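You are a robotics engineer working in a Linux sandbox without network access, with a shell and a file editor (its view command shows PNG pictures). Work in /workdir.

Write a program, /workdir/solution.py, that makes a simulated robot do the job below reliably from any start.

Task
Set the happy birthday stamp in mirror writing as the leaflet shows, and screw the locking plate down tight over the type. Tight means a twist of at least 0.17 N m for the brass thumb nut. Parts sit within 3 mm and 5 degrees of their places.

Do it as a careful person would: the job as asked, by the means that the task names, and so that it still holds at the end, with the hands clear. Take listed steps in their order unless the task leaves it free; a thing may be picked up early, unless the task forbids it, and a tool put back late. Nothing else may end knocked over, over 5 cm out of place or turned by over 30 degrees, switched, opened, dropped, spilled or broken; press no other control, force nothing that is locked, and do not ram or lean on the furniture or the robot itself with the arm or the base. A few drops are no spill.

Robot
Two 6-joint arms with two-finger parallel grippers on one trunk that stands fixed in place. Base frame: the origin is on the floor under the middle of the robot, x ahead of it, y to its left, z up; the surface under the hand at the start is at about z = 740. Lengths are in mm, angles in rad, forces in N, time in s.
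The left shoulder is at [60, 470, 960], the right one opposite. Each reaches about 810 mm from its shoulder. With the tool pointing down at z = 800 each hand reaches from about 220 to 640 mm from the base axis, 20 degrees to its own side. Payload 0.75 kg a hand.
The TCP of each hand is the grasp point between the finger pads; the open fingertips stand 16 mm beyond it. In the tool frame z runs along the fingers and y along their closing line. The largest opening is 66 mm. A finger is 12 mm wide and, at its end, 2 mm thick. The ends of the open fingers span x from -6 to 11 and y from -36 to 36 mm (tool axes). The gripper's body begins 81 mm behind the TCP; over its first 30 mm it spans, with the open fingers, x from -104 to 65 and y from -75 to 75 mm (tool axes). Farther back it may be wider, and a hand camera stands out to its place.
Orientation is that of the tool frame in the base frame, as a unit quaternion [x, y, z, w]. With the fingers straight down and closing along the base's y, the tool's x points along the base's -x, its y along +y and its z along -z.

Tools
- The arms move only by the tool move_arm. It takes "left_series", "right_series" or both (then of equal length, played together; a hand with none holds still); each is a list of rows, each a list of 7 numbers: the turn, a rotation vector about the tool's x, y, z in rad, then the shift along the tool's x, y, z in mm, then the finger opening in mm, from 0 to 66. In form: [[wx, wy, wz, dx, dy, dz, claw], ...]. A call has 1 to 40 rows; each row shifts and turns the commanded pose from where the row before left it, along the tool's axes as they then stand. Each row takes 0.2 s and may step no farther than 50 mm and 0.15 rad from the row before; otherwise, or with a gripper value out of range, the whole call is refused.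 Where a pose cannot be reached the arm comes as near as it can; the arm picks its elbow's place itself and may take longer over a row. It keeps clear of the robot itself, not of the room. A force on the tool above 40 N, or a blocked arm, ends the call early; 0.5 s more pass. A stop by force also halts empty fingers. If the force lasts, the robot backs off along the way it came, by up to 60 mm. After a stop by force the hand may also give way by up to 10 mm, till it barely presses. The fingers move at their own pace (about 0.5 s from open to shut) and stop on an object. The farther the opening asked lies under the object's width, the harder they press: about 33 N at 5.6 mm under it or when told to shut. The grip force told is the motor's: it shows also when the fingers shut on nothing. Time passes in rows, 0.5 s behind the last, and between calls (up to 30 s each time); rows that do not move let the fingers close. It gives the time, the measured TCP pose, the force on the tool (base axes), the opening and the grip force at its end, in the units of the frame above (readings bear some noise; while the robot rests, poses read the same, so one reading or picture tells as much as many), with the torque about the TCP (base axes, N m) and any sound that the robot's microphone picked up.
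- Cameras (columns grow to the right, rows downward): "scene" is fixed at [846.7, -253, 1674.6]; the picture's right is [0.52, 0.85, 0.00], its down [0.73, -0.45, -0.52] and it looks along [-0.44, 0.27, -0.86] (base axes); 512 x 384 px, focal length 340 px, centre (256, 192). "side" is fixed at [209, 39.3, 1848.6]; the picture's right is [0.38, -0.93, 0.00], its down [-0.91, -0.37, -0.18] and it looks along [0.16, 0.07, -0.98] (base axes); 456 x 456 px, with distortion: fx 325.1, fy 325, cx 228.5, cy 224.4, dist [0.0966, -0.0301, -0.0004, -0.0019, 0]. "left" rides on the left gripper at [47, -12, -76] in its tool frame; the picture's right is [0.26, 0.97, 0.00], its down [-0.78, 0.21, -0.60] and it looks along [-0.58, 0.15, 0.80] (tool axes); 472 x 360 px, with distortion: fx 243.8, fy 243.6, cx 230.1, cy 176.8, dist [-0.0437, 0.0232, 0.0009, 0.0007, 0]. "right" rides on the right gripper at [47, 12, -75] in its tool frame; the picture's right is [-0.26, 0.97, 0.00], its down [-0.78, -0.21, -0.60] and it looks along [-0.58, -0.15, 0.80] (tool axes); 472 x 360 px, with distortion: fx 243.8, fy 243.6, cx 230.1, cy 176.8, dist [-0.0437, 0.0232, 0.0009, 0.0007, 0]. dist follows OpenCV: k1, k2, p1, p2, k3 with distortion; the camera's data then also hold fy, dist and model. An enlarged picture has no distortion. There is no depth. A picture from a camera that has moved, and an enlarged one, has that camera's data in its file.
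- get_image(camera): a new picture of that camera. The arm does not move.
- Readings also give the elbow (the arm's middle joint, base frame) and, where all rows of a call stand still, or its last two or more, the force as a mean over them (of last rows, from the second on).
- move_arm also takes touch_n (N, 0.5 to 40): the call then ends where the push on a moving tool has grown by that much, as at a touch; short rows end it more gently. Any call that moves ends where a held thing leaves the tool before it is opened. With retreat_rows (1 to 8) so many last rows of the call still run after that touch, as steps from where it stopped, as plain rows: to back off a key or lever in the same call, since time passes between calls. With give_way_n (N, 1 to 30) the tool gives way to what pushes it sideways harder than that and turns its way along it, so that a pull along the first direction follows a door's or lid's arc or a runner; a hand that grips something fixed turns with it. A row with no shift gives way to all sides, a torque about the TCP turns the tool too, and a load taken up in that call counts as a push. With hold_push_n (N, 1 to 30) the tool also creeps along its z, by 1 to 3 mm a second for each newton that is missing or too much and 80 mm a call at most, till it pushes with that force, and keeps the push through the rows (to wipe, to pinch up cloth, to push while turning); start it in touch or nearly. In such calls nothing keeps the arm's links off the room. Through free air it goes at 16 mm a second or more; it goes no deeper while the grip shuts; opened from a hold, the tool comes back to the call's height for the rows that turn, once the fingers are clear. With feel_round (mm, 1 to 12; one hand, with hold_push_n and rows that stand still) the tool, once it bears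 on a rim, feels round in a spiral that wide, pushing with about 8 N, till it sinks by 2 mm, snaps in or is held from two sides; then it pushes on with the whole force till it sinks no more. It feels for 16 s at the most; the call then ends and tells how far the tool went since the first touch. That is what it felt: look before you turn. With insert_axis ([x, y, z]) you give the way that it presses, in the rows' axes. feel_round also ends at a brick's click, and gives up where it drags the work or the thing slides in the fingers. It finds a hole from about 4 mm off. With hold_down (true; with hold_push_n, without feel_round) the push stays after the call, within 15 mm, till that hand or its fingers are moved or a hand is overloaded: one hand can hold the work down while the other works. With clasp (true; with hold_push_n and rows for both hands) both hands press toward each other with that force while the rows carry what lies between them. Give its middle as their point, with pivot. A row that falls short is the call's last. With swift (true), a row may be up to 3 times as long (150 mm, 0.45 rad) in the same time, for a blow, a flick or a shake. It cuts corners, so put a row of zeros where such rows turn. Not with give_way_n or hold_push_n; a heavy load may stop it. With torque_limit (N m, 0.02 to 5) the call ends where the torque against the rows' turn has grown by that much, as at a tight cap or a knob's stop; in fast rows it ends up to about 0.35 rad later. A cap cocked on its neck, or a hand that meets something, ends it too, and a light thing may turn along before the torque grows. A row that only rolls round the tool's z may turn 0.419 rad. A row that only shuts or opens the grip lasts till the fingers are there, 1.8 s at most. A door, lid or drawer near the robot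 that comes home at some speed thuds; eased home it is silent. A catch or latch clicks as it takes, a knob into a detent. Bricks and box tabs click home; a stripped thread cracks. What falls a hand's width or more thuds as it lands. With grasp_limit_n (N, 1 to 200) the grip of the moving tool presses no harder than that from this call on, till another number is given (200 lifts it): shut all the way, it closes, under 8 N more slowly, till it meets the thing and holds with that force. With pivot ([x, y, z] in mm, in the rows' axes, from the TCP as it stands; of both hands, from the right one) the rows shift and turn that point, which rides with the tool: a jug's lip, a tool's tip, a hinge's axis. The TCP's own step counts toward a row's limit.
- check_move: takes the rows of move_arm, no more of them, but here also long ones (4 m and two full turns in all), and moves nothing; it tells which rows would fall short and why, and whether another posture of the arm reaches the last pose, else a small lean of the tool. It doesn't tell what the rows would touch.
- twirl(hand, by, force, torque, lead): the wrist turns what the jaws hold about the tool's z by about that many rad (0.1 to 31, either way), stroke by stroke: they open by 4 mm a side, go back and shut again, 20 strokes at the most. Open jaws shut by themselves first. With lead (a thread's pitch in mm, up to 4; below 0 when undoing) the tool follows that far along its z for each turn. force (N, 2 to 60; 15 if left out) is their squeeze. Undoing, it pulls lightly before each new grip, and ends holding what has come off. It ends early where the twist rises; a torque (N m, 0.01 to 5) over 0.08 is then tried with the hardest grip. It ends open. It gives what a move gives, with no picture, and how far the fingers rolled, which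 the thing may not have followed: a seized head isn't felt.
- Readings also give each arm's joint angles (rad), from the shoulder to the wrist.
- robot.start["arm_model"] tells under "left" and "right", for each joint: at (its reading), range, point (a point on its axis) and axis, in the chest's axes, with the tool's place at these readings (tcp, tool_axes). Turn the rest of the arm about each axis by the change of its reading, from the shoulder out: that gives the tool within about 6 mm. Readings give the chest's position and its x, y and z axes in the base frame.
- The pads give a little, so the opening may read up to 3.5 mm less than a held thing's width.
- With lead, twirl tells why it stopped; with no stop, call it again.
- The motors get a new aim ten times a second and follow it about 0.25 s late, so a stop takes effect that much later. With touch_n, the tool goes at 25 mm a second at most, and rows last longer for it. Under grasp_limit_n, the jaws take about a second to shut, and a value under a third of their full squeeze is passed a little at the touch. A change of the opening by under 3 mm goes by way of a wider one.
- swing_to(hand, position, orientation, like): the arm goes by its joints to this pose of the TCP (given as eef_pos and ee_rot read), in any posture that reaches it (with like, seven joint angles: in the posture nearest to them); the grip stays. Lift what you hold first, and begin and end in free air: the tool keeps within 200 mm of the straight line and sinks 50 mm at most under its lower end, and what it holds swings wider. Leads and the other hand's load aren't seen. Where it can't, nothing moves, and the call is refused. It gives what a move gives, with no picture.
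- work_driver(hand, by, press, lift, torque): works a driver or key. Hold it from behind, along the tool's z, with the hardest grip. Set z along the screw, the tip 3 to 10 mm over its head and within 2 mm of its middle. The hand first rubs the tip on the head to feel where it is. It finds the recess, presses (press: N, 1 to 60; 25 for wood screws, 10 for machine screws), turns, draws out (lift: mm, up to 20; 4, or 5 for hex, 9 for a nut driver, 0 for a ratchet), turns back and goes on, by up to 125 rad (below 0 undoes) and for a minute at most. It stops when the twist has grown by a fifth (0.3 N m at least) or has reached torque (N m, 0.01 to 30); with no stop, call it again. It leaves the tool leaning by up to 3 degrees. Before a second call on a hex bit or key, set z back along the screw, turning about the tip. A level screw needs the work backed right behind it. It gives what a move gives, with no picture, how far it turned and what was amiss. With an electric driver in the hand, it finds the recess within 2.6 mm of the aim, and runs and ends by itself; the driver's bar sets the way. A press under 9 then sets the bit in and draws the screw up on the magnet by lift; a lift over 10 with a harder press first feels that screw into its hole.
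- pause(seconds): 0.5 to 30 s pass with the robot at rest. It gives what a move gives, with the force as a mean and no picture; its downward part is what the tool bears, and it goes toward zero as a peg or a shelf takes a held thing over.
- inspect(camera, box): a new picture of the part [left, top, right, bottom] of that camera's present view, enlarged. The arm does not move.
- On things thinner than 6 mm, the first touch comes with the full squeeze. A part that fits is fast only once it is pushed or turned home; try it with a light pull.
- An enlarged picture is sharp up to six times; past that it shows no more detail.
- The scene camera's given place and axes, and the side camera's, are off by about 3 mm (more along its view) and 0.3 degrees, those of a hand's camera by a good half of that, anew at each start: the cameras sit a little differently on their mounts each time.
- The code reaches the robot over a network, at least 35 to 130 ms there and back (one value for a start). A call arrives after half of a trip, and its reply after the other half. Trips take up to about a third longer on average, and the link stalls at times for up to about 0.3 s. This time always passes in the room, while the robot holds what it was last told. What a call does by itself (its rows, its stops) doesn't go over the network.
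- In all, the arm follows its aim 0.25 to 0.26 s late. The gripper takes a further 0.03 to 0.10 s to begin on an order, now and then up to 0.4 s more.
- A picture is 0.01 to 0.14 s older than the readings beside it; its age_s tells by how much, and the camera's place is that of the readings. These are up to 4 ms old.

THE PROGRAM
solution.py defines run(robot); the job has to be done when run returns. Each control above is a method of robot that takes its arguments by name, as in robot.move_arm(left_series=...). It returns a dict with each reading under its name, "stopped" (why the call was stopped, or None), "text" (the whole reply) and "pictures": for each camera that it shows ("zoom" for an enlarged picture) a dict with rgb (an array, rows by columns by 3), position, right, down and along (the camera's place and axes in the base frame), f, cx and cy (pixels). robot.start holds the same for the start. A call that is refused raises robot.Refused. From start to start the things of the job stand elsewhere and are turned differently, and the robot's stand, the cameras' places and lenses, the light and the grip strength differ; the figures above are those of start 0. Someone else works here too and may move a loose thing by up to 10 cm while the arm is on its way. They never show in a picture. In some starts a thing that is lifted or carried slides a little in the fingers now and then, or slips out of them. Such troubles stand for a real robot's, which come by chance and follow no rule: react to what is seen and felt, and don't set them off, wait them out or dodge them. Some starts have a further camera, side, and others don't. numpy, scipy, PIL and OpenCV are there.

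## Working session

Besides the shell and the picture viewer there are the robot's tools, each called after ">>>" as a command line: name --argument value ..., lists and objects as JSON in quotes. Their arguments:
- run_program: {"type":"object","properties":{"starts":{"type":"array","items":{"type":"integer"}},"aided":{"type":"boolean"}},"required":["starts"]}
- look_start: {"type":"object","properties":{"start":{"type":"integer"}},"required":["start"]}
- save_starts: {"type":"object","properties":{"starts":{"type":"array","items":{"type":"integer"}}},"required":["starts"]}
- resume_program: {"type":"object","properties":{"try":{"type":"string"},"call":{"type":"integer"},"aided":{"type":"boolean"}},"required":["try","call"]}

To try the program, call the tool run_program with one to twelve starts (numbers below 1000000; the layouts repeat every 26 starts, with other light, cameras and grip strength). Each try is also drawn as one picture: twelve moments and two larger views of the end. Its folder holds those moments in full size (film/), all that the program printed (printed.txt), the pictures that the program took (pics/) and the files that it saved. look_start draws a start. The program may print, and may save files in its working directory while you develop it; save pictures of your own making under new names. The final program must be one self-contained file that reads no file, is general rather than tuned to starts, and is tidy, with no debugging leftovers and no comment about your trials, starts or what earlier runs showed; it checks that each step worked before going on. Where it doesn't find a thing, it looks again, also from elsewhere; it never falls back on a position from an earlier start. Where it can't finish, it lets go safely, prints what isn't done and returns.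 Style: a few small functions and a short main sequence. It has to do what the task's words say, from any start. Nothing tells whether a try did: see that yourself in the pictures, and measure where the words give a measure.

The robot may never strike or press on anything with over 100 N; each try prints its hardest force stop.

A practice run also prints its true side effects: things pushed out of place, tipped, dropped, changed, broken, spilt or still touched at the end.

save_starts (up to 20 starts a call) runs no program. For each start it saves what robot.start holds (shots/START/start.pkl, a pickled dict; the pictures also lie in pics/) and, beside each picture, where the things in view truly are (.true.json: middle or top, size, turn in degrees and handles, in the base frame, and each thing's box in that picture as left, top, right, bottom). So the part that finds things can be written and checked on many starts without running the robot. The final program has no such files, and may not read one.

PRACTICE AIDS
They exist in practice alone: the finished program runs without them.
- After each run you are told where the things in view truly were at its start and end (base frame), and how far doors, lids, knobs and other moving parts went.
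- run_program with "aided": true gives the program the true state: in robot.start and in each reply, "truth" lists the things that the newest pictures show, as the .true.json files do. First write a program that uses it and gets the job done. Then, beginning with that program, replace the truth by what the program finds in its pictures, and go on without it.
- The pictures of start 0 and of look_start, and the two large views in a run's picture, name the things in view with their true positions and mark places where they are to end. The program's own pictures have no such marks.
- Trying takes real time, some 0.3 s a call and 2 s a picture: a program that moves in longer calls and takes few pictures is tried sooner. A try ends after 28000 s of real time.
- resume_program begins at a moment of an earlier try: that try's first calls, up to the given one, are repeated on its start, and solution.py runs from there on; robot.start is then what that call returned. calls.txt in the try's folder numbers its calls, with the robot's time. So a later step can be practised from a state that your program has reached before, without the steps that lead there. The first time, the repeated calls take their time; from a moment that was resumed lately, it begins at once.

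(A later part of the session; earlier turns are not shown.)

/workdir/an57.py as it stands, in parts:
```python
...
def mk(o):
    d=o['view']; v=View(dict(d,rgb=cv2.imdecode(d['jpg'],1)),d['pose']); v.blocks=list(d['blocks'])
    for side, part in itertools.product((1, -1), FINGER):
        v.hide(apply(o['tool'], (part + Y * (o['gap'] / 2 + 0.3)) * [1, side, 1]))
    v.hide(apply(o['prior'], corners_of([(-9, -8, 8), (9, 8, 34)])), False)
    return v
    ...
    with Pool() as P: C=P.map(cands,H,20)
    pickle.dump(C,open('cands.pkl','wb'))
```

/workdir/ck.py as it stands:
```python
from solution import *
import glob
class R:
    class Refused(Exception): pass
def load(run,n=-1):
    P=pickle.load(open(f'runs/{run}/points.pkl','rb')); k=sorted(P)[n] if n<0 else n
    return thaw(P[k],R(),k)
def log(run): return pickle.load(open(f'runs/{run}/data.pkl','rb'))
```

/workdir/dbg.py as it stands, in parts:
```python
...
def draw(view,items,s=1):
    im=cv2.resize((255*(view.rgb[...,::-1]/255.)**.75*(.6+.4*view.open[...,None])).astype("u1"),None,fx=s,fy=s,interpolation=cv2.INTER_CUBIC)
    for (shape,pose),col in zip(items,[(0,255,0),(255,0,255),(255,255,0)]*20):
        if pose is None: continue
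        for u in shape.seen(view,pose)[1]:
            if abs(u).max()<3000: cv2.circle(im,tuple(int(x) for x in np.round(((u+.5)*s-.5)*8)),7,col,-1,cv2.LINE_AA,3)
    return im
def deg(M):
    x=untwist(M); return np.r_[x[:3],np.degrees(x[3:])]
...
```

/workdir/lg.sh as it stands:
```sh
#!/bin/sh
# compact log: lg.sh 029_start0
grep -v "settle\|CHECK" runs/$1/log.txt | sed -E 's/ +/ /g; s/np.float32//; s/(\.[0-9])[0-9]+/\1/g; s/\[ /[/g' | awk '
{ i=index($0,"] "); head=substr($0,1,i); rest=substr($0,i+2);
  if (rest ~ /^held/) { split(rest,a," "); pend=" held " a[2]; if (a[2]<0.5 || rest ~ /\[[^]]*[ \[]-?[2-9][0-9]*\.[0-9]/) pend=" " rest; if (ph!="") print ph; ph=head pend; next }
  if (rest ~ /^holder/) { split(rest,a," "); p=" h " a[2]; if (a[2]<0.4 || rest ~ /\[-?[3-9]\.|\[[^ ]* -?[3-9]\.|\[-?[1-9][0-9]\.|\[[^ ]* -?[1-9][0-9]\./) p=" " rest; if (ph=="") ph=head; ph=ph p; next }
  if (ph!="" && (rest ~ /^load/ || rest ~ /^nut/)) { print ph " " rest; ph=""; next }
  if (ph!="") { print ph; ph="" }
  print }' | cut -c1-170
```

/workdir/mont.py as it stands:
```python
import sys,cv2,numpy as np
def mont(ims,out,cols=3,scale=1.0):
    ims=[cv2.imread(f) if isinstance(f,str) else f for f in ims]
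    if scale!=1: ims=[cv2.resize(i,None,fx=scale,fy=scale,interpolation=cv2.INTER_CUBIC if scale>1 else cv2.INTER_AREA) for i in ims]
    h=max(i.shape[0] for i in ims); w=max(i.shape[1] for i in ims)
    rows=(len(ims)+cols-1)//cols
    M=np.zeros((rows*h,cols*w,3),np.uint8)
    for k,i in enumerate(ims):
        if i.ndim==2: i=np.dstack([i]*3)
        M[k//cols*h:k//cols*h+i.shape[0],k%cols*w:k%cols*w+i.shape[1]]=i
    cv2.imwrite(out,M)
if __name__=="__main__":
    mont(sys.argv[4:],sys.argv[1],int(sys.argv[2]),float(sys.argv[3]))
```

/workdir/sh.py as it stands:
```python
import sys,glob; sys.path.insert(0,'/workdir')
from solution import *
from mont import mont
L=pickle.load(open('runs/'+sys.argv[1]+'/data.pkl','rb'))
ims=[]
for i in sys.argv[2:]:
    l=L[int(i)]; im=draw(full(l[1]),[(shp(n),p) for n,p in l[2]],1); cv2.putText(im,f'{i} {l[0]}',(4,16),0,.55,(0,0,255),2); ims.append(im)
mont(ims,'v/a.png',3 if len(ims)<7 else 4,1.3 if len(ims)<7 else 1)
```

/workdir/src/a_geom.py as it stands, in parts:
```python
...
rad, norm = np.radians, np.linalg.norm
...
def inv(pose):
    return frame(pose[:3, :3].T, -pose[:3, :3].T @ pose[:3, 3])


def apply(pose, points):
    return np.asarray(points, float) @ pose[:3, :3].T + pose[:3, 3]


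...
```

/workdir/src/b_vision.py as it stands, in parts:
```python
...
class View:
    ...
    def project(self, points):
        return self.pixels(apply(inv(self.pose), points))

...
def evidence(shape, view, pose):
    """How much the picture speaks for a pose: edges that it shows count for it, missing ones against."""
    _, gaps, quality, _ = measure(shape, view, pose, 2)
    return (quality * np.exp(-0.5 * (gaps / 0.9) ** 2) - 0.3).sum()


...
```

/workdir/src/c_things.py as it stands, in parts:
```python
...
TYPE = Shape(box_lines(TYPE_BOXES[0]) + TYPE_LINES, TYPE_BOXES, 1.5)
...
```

View /workdir/v/a.png

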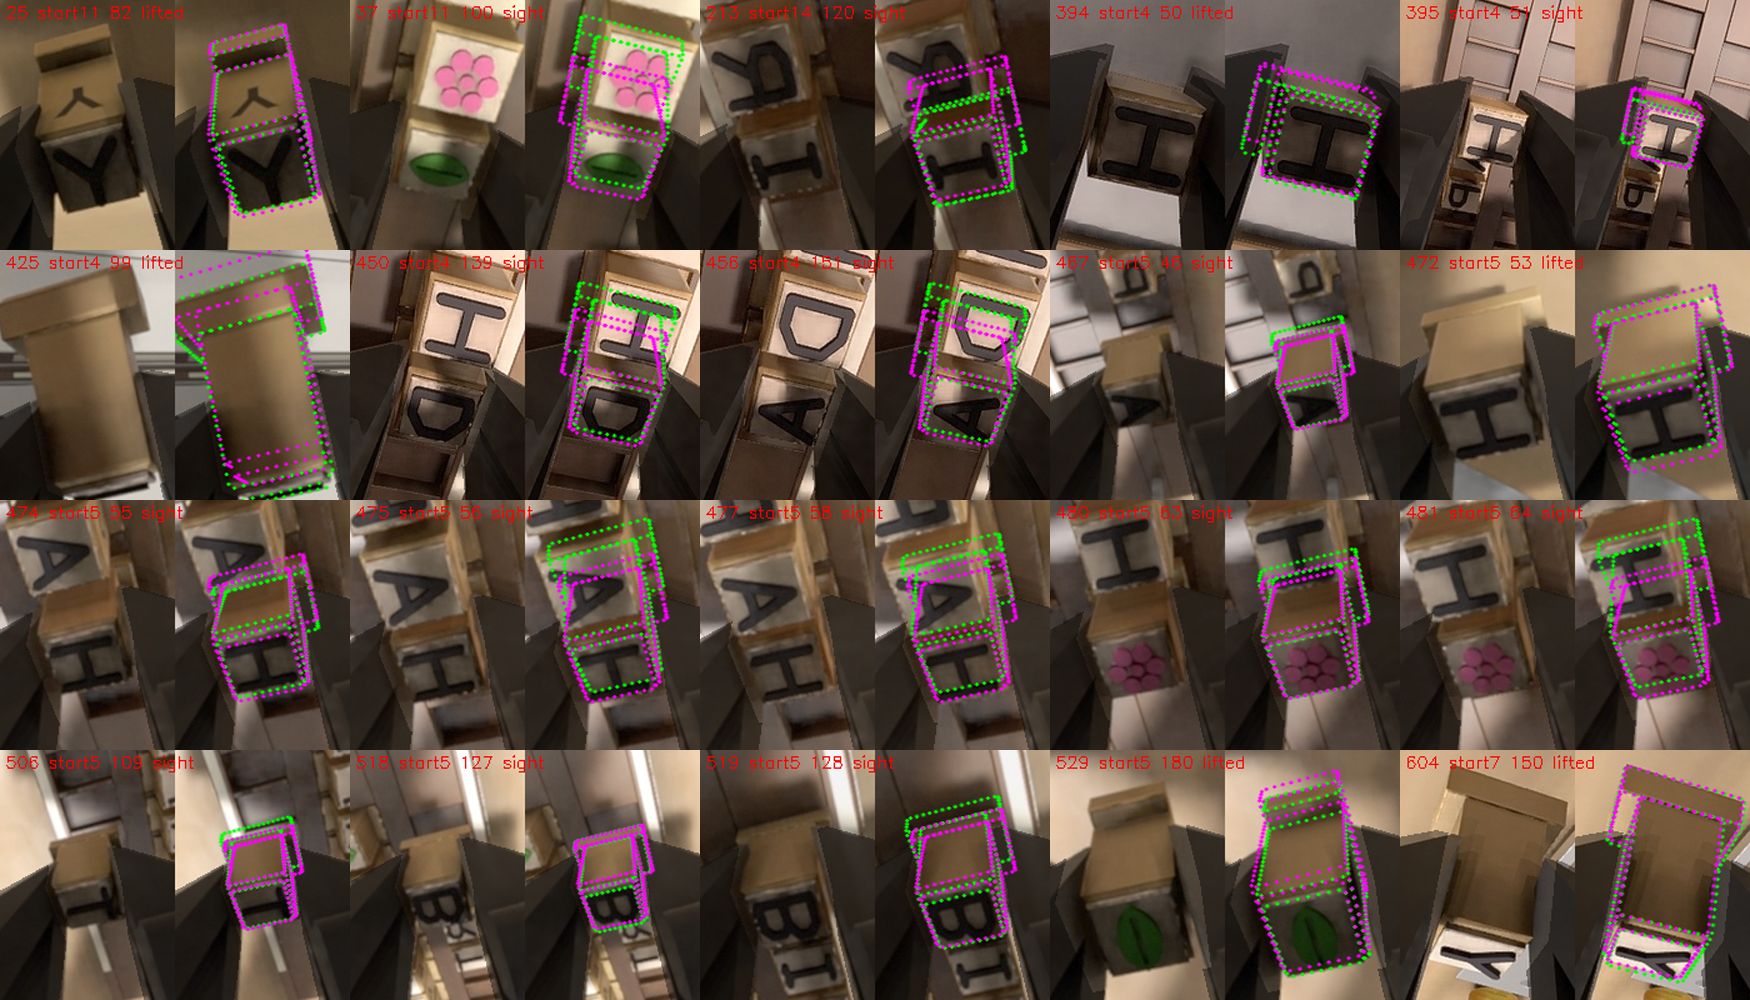

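```bash
cd /workdir; cat > an59.py <<'E'
from an57 import *
from mont import mont
import sys
C=pickle.load(open('cands.pkl','rb'))
def diff(a,b): return max(norm((a-b)[:3,3]), norm(apply(a,31*Z)-apply(b,31*Z)))
def rs(c): return c['s']*(min(1,c['sure']/0.62) if c['sure']>=0 else 1)
D=[]
for k,(o,R) in enumerate(zip(H,C)):
    d=deg(inv(o['prior'])@o['old'])
    if norm(d[3:])>3 or diff(o['prior'],o['old'])>3.2:
        v=mk(o); D.append((k,o,R,v))
        print(k,o['run'],o['i'],o['tag'][0],'L'*o['loose'],d[[0,2,4]].round(1),'old e',round(evidence(TYPE,v,o['old'])),o['score'],'first',deg(inv(o['prior'])@R[0]['p'])[[0,2,4]].round(1),round(R[0]['e']),round(R[0]['s'],2),round(R[0]['sure'],2))
ims=[]
for k,o,R,v in [x for x in D if x[1]['loose']][:30]:
    ctr=v.project(apply(o['old'],TYPE.middle)).astype(int)
    def crop(im):
        im=cv2.copyMakeBorder(im,150,150,150,150,0); return im[ctr[1]+150-100:ctr[1]+150+100,ctr[0]+150-70:ctr[0]+150+70]
    im=np.hstack([crop(draw(v,[],1)),crop(draw(v,[(TYPE,o['old']),(TYPE,R[0]['p'])],1))])
    cv2.putText(im,f"{k}",(4,14),0,.55,(0,0,255),2); ims.append(im)
mont(ims,'v/a.png',6,1.15)
E
python an59.py | sed -E 's/ +/ /g'
```

```text
38 035_start11 103 l L [ 4.4 0.3 -6.1] old e 57 0.6 first [ 3.2 -0.7 -0.3] 21 0.4 -1
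58 035_start11 135 l L [-1.4 1.6 3.2] old e 57 0.59 first [-0.9 0.4 1. ] 28 0.41 0.68
77 035_start13 45 l L [-1.4 -3.7 -0. ] old e 53 0.58 first [-1.3 -3.4 0.1] 54 0.58 0.75
381 035_start2 156 l L [ 2.5 -1.1 -3. ] old e 46 0.53 first [-0.1 -1.2 1.3] 27 0.43 0.8
521 035_start5 155 l L [ 3. -1.5 -3. ] old e 58 0.6 first [-0.4 1.3 0. ] 31 0.44 0.81
595 035_start7 135 l L [-0.6 -3.9 -0.8] old e 45 0.58 first [-0.4 -2.3 -0. ] 38 0.54 0.8
604 035_start7 150 l L [ 6.6 -0.7 -0.4] old e 44 0.51 first [ 0.2 -0.2 0.5] 7 0.31 0.12
631 035_start8 84 l L [-1. -4.2 2.8] old e 48 0.52 first [ 0.3 -1.8 -1.3] 32 0.45 0.23
693 035_start8 220 l L [ 1.2 -3.5 -0.8] old e 36 0.53 first [ 1.2 -3.4 -0.8] 35 0.53 0.85
769 035_start9 131 l L [ 6.8 -4.4 -9.3] old e 30 0.52 first [ 0.4 0.1 -0.3] 28 0.47 0.81
830 039_start14 109 l L [-0.6 -0.9 0.2] old e 33 0.51 first [-0.1 0.2 -0.1] 4 0.33 -1
843 039_start14 131 l L [ 4. -0.4 -5.8] old e 45 0.55 first [ 0.8 -1.6 0.6] 22 0.4 0.77
850 039_start14 140 s [ 3.5 -1.5 -7.1] old e 21 0.55 first [-0.1 -0.1 0.1] 9 0.32 0.69
876 039_start2 55 s [-8.5 3.4 16.6] old e 31 0.55 first [-0. -0.1 0.3] 22 0.41 0.76
882 039_start2 61 s [-1.3 -2.1 4.1] old e 26 0.59 first [ 0.1 -0. 0.1] 13 0.44 0.73
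961 039_start27 48 l L [-7.3 -3. 9. ] old e 38 0.6 first [-1.5 -1.9 0.9] 20 0.44 0.85
1002 039_start27 160 s [-4. 2.4 10.8] old e 50 0.6 first [ 0. 0.1 -0.1] 28 0.44 0.56
1237 039_start27 432 s [ 7.3 2. -15.5] old e 45 0.65 first [ 0. -0.1 0.3] 20 0.41 0.8
1243 039_start27 438 s [-8.4 2.9 21.1] old e 39 0.56 first [-0.1 0.1 -0.2] -9 0.22 0.17
1246 039_start27 443 s [ 3.7 2.7 -10.6] old e 81 0.7 first [ 0.2 0.2 -0.2] 20 0.38 0.2
1264 039_start27 463 s [-1.7 1.6 5.9] old e 66 0.63 first [0.5 0.1 0.1] 31 0.44 0.73
1269 039_start27 468 s [-3.1 1.4 10.2] old e 60 0.65 first [-0.1 -0.1 0.6] 10 0.33 0.7
1450 039_start36 108 l L [-2.2 -3.7 2.1] old e 32 0.51 first [-2.2 -3.7 2. ] 32 0.5 0.89
1460 039_start36 126 l L [-2.5 -1. -1.6] old e 53 0.51 first [-1.8 -0.7 -0.8] 28 0.42 0.69
1590 039_start38 83 s [ 2.6 -0.1 -4.5] old e 26 0.55 first [ 0.3 0.2 -0.5] 27 0.42 0.78
1601 039_start38 96 l L [ 2.7 -3.1 0.2] old e 37 0.5 first [-1. 1. 0.7] 2 0.29 0.79
1663 039_start39 86 s [ 2. 1.2 -4.1] old e 45 0.54 first [0.1 0.1 0.4] 22 0.4 0.41
1705 039_start39 134 s [-4.3 1.8 10.6] old e 74 0.64 first [0.2 0.2 0. ] 8 0.32 0.33
1889 039_start39 346 l L [-0. -0.9 -3.6] old e 50 0.55 first [-0.4 -0.8 0.4] 37 0.47 0.43
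2057 039_start39 538 l L [-0.2 1.3 -4.1] old e 45 0.55 first [0.1 0.2 0.3] 33 0.44 0.71
2221 039_start41 121 l L [-0.7 -4.8 0.5] old e 60 0.64 first [ 0.2 -0. -0.9] 16 0.37 0.72
2258 039_start43 52 l L [ 0.9 -0.7 -4. ] old e 72 0.58 first [-0.1 -0.3 0.8] 70 0.63 0.24
2332 039_start44 43 l L [-2.8 0.4 3.3] old e 81 0.66 first [-1.7 -0.5 0.8] 34 0.45 0.5
2350 039_start44 71 l L [ 4.1 1.5 -3.4] old e 50 0.55 first [-2.1 0.6 0.9] 16 0.36 0.43
2386 039_start44 135 l L [ 0. -0.7 -0.3] old e 40 0.58 first [ 0.3 -1.4 -0.5] 9 0.34 0.31
2409 039_start5 47 l L [ 1. -3.4 0.8] old e 46 0.53 first [ 0.8 -2.8 0.6] 45 0.52 0.7
2417 039_start5 59 l L [-1.8 -3.4 0. ] old e 33 0.46 first [-1.7 -3.2 0.1] 32 0.45 0.85
2437 039_start5 89 l L [-0.9 -0.3 0.8] old e 57 0.63 first [-0.8 -0.4 1. ] 21 0.41 -1
```

View /workdir/v/a.png

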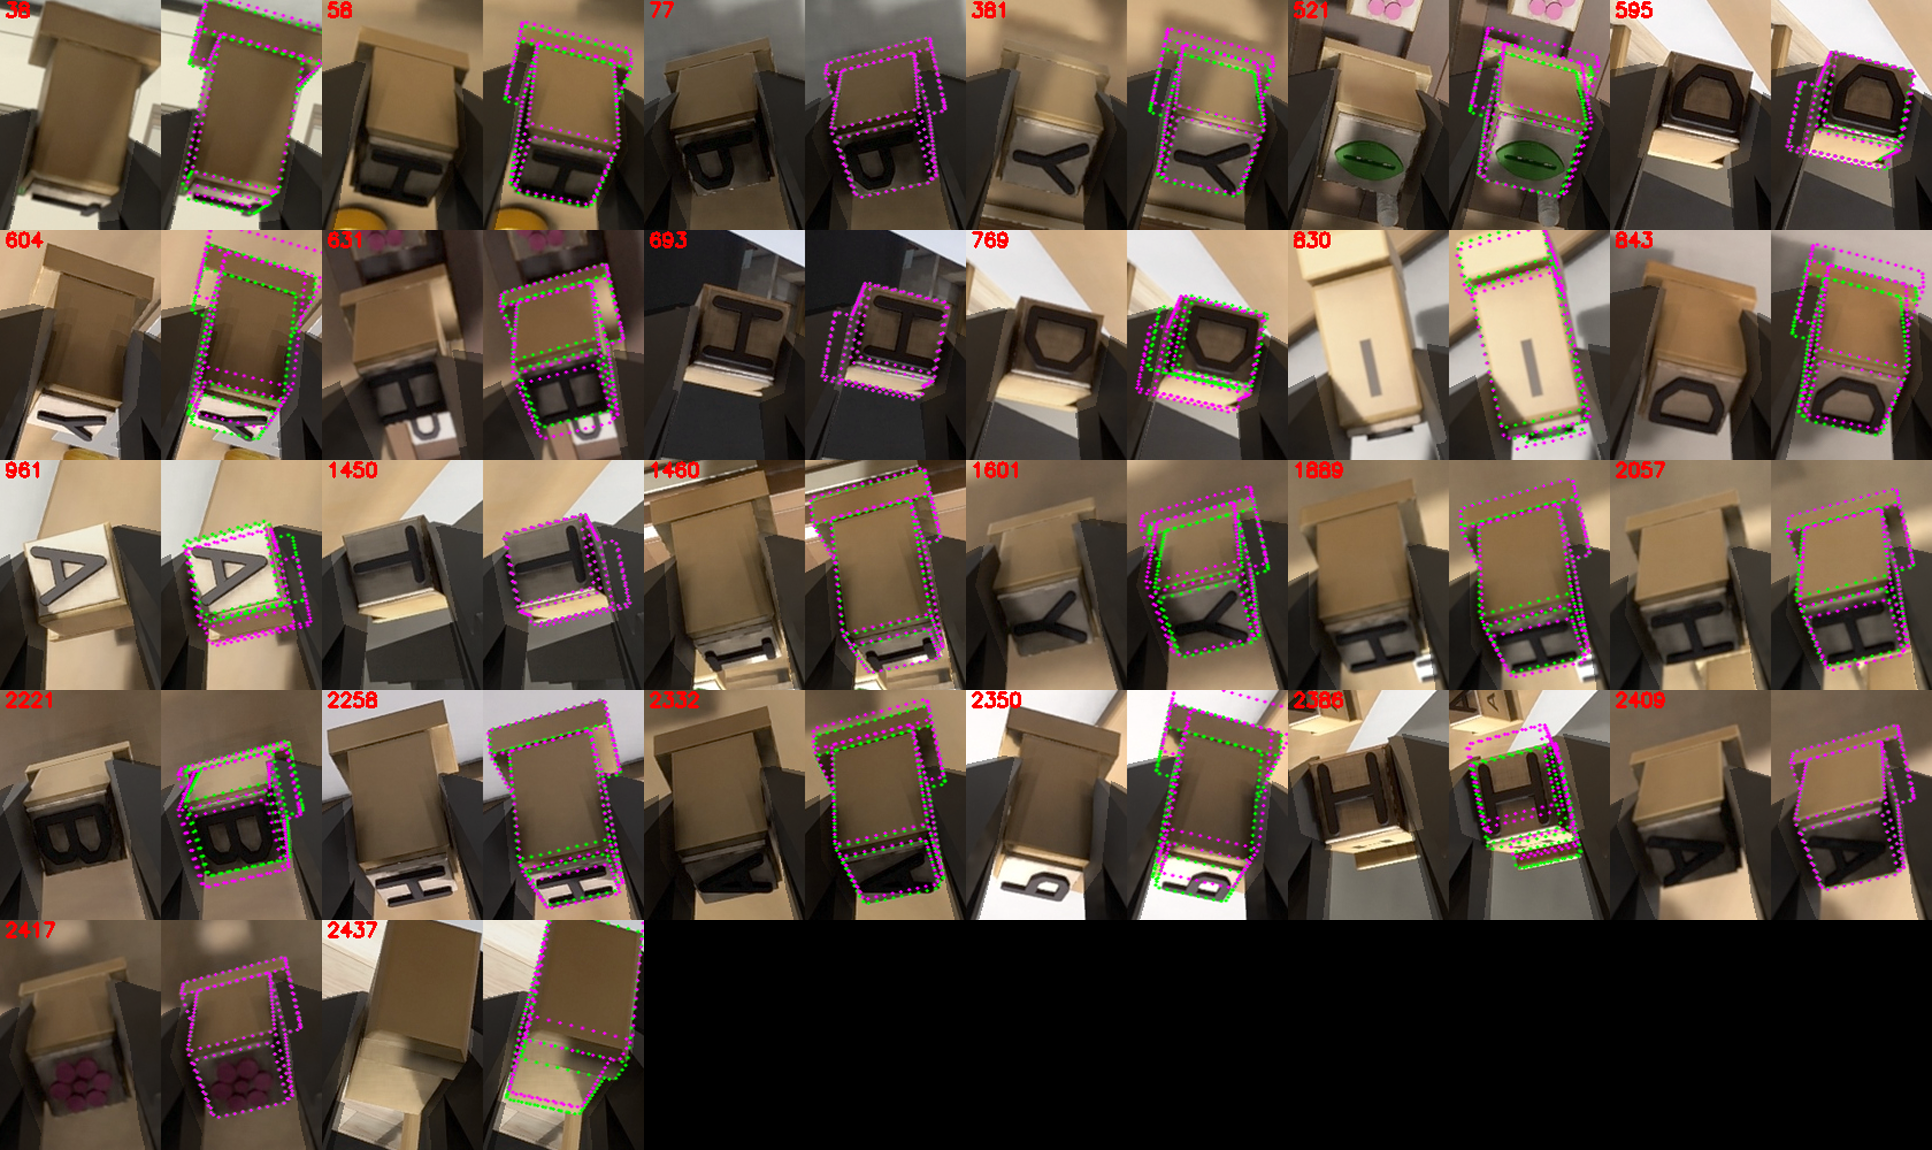

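```bash
cd /workdir; ./lg.sh 039_start2 | sed -n '/stud right/,$p' | tail -60 | cut -c1-150; echo; ./lg.sh 039_start38 | grep -E "stroke|twist|stud|probe|plan nut" | cut -c1-110
```

```text
[228 t1326 c685] stud right 23.3 2.4 120
[228 t1328 c687] h 0.5
[228 t1333 c690] stud left 23.9 -2.1 360
[228 t1335 c692] holder 0.5 [1.6 3.1 -0.5 0.2 0.1 1.1] nut 0.6 [110.6 -0.5 22.9 0.0 -0.3 -1.1 ] [10.7 5.2 19.5]
[229 t1341 c697] h 0.6 nut 0.6 [111.3 -0.1 22.1 -0.4 0.6 -0.1] [-0.5 0.3 20.3]
[230 t1348 c700] stopped stopped in row 12 (right hand): the torque grew by the amount asked; the commanded pose is now the measured one
[230 t1349 c702] twist right 0 23.4 22.8 0.8 -0.1 True
[230 t1350 c704] holder 0.4 [-4.1 -1.3 0.3 -0.2 0.1 0.5] nut 0.5 [-110.1 0.9 24.6 0.7 -0.3 -0.5] [0.2 0.6 16.2]
[231 t1352 c706] h 0.5 nut 0.5 [-110.3 0.0 25.0 0.7 -0.6 0.9] [1.1 0.3 16.7]
[232 t1360 c709] twist left 0 24.0 24.0 1.3 0.1 False
[232 t1362 c711] h 0.5 nut 0.5 [-110.3 0.0 24.7 -0.1 0.5 0.1] [1.6 0.4 17.5]
[233 t1370 c714] twist left 1 23.6 23.6 1.3 0.1 False
[233 t1372 c716] h 0.4 nut 0.5 [-110.7 0.2 24.0 0.8 -0.7 0.3] [-0.0 -2.5 18.7]
[234 t1380 c719] twist left 2 23.5 23.6 1.3 0.2 False
[234 t1382 c721] h 0.4 nut 0.6 [-110.4 -0.5 23.8 0.7 -0.6 1.0] [-0.5 -0.7 18.2]
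[235 t1391 c724] stopped stopped in row 14 (left hand): the torque grew by the amount asked; the commanded pose is now the measured one
[235 t1392 c726] twist left 3 23.8 23.0 1.2 -0.0 True
[235 t1394 c728] h 0.6 nut 0.6 [111.4 -0.1 21.8 -0.4 0.5 -0. ] [-4.9 -5.9 21.0]
[236 t1400 c733] h 0.6 nut 0.5 [111.0 -0.2 21.8 -0.4 0.8 -0.4] [0.9 3.2 20.0]
[237 t1407 c736] stopped stopped in row 14 (right hand): the torque grew by the amount asked; the commanded pose is now the measured one
[237 t1409 c738] twist right 0 23.6 0.3 1.1 -0.0 True
[237 t1410 c740] holder 0.5 [3.2 -8.9 0.1 -0.0 -0.3 -1.9 ] nut 0.5 [-111.1 0.2 23.7 0.6 -0.4 1.8] [-1.6 -6.6 19.1]
[238 t1416 c744] h 0.5 nut 0.5 [-110.6 -0.0 23.8 0.5 -0.5 0.2] [-0.2 -0.1 18.2 ]
[239 t1424 c747] twist left 0 23.3 23.3 1.2 0.1 False
[239 t1425 c749] h 0.5 nut 0.5 [-110.3 -0. 24.2 -0.3 0.0 0.2] [0.8 0.6 17.9]
[240 t1432 c752] stopped stopped in row 8 (left hand): the torque grew by the amount asked; the commanded pose is now the measured one
[240 t1433 c754] twist left 1 23.5 22.9 0.6 0.0 True
[240 t1435 c756] holder 0.2 [-0.5 7.8 0.2 -0. -0.2 0.3] nut 0.1 [105.9 4.8 22.9 0.0 0.0 -0. ] [5.4 -8.2 20.6]
[241 t1439 c759] holder 0.3 [-0.7 10.1 0.4 0.1 -0.1 -0.9] nut 0.1 [110.4 3.5 27.1 -0.1 -0.3 0. ] [-1.6 6.0 25.9]
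[242 t1443 c762] holder 0.2 [-1.2 5.1 0.1 0.0 -0.1 1.2] nut 0.1 [108.6 -2.3 18.1 0.2 -0.2 0.0] [3.7 2.1 41.4]
[243 t1446 c765] holder 0.2 [0.3 -0.7 -0.1 0.1 0.1 4.7] nut 0.1 [109.7 -8.1 18.2 0.0 -0.0 0. ] [8.5 0.2 37.7]
[244 t1450 c768] holder 0.3 [-0.0 2.0 -0.0 0.0 -0.4 3.1 ] nut 0.1 [113.4 -9.1 18.3 0.1 0.1 -0. ] [7.1 -7.2 42.3]
[245 t1454 c771] holder 0.2 [-0.6 10.6 0.5 0.1 -0.1 -0.7] nut 0.1 [112.3 -9.9 16.6 -0.2 0.0 -0. ] [7.5 -4.4 42.5]
[246 t1457 c774] holder 0.3 [-1.5 10.7 0.6 0.1 -0.3 -0.9] nut 0.1 [110.4 -6.3 19.0 0.0 -0.1 -0. ] [4.2 -1.1 40.5]
[247 t1461 c776] GAVEUP a nut is not to be seen on its stud

[183 t1028 c520] plan nut [584. -183. 757.] right 6.6 True tilt 10.1 421
[195 t1105 c557] stroke -1.9 23.5 0.0
[197 t1114 c565] stroke -2.1 23.4 -0.0
[198 t1121 c571] stroke -1.9 23.8 0.0
[198 t1124 c573] plan nut [476. 179. 752.] left 0.0 True tilt 0.2 180
[206 t1173 c597] stroke 2.7 23.2 0.0
[208 t1187 c603] stroke 2.7 23.1 0.0
[209 t1199 c607] stroke 2.7 23.5 0.0
[210 t1220 c611] stroke 2.7 23.3 0.0
[211 t1240 c615] stroke 2.7 23.3 0.0
[212 t1260 c619] stroke 2.7 23.4 0.0
[213 t1277 c623] stroke 2.7 23.4 0.0
[214 t1292 c629] stroke -0.4 23.5 -0.0
[214 t1304 c635] stud right 23.4 1.4 120
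[214 t1315 c639] stud left 23.9 2.8 360
[216 t1325 c646] twist right 0 23.4 23.4 1.3 0.0 False
[217 t1334 c651] twist right 1 23.4 23.4 1.3 0.0 False
[218 t1342 c656] twist right 2 23.3 23.3 1.3 0.0 False
[219 t1351 c661] twist right 3 23.6 23.6 1.3 0.0 False
[220 t1359 c666] twist right 4 23.7 23.7 1.3 0.0 False
[222 t1370 c673] twist right 5 23.7 23.7 1.3 0.0 False
[223 t1378 c678] twist right 6 23.6 23.6 1.3 0.0 False
[224 t1386 c683] twist right 7 23.8 23.8 1.3 0.0 False
[225 t1395 c688] twist right 8 23.5 23.5 1.3 0.0 False
[226 t1403 c693] twist right 9 23.6 23.6 1.3 0.0 False
[227 t1412 c698] twist right 10 24.0 24.0 1.3 0.0 False
[228 t1420 c703] twist right 11 23.4 23.4 1.3 0.0 False
[229 t1429 c708] twist right 12 23.6 23.6 1.3 0.0 False
[230 t1437 c713] twist right 13 23.9 23.9 1.3 0.0 False
[232 t1450 c722] twist left 0 23.6 23.5 0.6 -0.2 True
[233 t1458 c727] twist right 0 23.7 23.7 1.3 0.0 False
[234 t1467 c732] twist right 1 23.7 23.7 1.3 0.0 False
[235 t1475 c737] twist right 2 23.9 23.9 1.3 0.0 False
[236 t1484 c742] twist right 3 23.3 23.3 1.3 0.0 False
[237 t1492 c747] twist right 4 23.5 23.5 1.3 0.0 False
[238 t1501 c752] twist right 5 23.9 23.9 1.3 0.0 False
[239 t1510 c757] twist right 6 23.3 23.3 1.3 0.1 False
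[240 t1520 c762] twist right 7 23.5 23.5 1.3 0.1 False
[241 t1529 c767] twist right 8 23.6 23.6 1.3 0.2 False
[242 t1539 c772] twist right 9 23.4 23.5 1.3 0.1 False
[245 t1551 c783] twist right 10 23.8 23.8 0.2 -0.0 True
[246 t1559 c790] twist left 0 23.5 23.4 0.0 -0.3 True
[247 t1566 c797] twist right 0 23.6 23.7 0.2 -0.1 True
[248 t1574 c804] twist left 0 23.6 23.6 0.0 -0.3 True
[249 t1581 c811] twist right 0 23.4 23.4 0.1 -0.1 True
[250 t1592 c822] probe right [14, 16, 20, 9, 23, 21, 31]
[251 t1604 c833] probe left [26, 29, 29, 23, 28, 27, 19]
```

```bash
cd /workdir; ./lg.sh 039_start38 | sed -n '/plan nut .584/,/plan nut .476/p' | cut -c1-170; ./lg.sh 039_start38 | sed -n '/stud left/,/twist right 3/p' | head -12| cut -c1-170; python sh.py 039_start38 192 193 194 195 196 197
```

```text
[183 t1028 c520] plan nut [584. -183. 757.] right 6.6 True tilt 10.1 421
[184 t1042 c523] hover 0.6 [0.5 -0.2 1.0 0.3 0.1 0. ]
[184 t1048 c528] held 0.5
[185 t1060 c531] held 0.6 holder 0.5 [4.1 1.3 -0.0 -0.1 0.0 0.2] load [-5.1 -3.3 16.6 0.3 -1.1 -0.4 ]
[186 t1062 c533] held 0.4 [0.0 0.0 -0.0 0. -0.0 0. ] 23.6 h 0.4 load [0.1 0.6 1.0 0.3 -0.0 0.3]
[187 t1067 c535] held 0.5 h 0.4 load [3.1 3.6 -1.9 0.3 -0.3 1. ]
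[188 t1070 c538] held 0.5 h 0.5 load [-0.8 -1.3 -2.3 -0.3 0.1 -1.0]
[189 t1075 c540] held 0.5 h 0.4 load [-1.3 0.6 -3.3 0.2 -0.4 -0.8]
[190 t1078 c543] held 0.5 h 0.5 load [0.0 0.4 3.7 0.3 -0.1 -0.6]
[191 t1083 c545] held 0.5 h 0.4 load [1.7 1.8 -2.3 0.3 -0.2 0.3]
[192 t1086 c548] held 0.5 h 0.5 load [-0.6 -0.4 1.9 0.1 0.0 -1.2]
[193 t1091 c550] held 0.5 h 0.4 load [-2.3 0.3 -7.5 -0.2 -0.1 -0.8]
[194 t1099 c553] h 0.4 nut 0.6 [110.7 -0.3 27.6 -0.3 0.1 -0.0] [-0.9 0.9 20.9]
[195 t1103 c555] stopped stopped in row 4 (right hand): the torque grew by the amount asked; the commanded pose is now the measured one
[195 t1105 c557] stroke -1.9 23.5 0.0
[195 t1106 c559] h 0.5 nut 0.6 [110.4 -0.1 27.0 -0.2 0.2 0.1] [-4.0 -1.9 21.8]
[196 t1109 c561] h 0.5 nut 0.5 [110.8 0.0 27.3 -0.3 -0.0 0.1] [-1.1 -0.1 21.2]
[197 t1112 c563] stopped stopped in row 4 (right hand): the torque grew by the amount asked; the commanded pose is now the measured one
[197 t1114 c565] stroke -2.1 23.4 -0.0
[197 t1115 c567] h 0.5 nut 0.5 [110.6 -0.0 27.2 -0.0 0.2 -0.2] [0.2 -0.8 17.0]
[198 t1119 c569] stopped stopped in row 4 (right hand): the torque grew by the amount asked; the commanded pose is now the measured one
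[198 t1121 c571] stroke -1.9 23.8 0.0
[198 t1124 c573] plan nut [476. 179. 752.] left 0.0 True tilt 0.2 180
[214 t1315 c639] stud left 23.9 2.8 360
[214 t1317 c641] h 0.5 nut 0.5 [110.8 0.2 27.1 0.5 0.4 0.6] [-2.1 -0.1 12.1]
[215 t1319 c643] h 0.5 nut 0.5 [110.7 -0.1 27.6 -0.2 0.4 0.0] [0.2 0.3 16.0]
[216 t1325 c646] twist right 0 23.4 23.4 1.3 0.0 False
[216 t1327 c648] h 0.5 nut 0.5 [110.9 -0.2 26.9 -0.2 0.7 0. ] [0.1 -0.5 18.4]
[217 t1334 c651] twist right 1 23.4 23.4 1.3 0.0 False
[217 t1336 c653] h 0.5 nut 0.5 [110.6 0.0 27.4 0.4 0.0 0.1] [2.1 -1.3 19.6]
[218 t1342 c656] twist right 2 23.3 23.3 1.3 0.0 False
[218 t1344 c658] h 0.5 nut 0.5 [110.9 0.1 26.2 -0.0 0.5 -0.0] [-0.4 -1.3 20.2]
[219 t1351 c661] twist right 3 23.6 23.6 1.3 0.0 False
```

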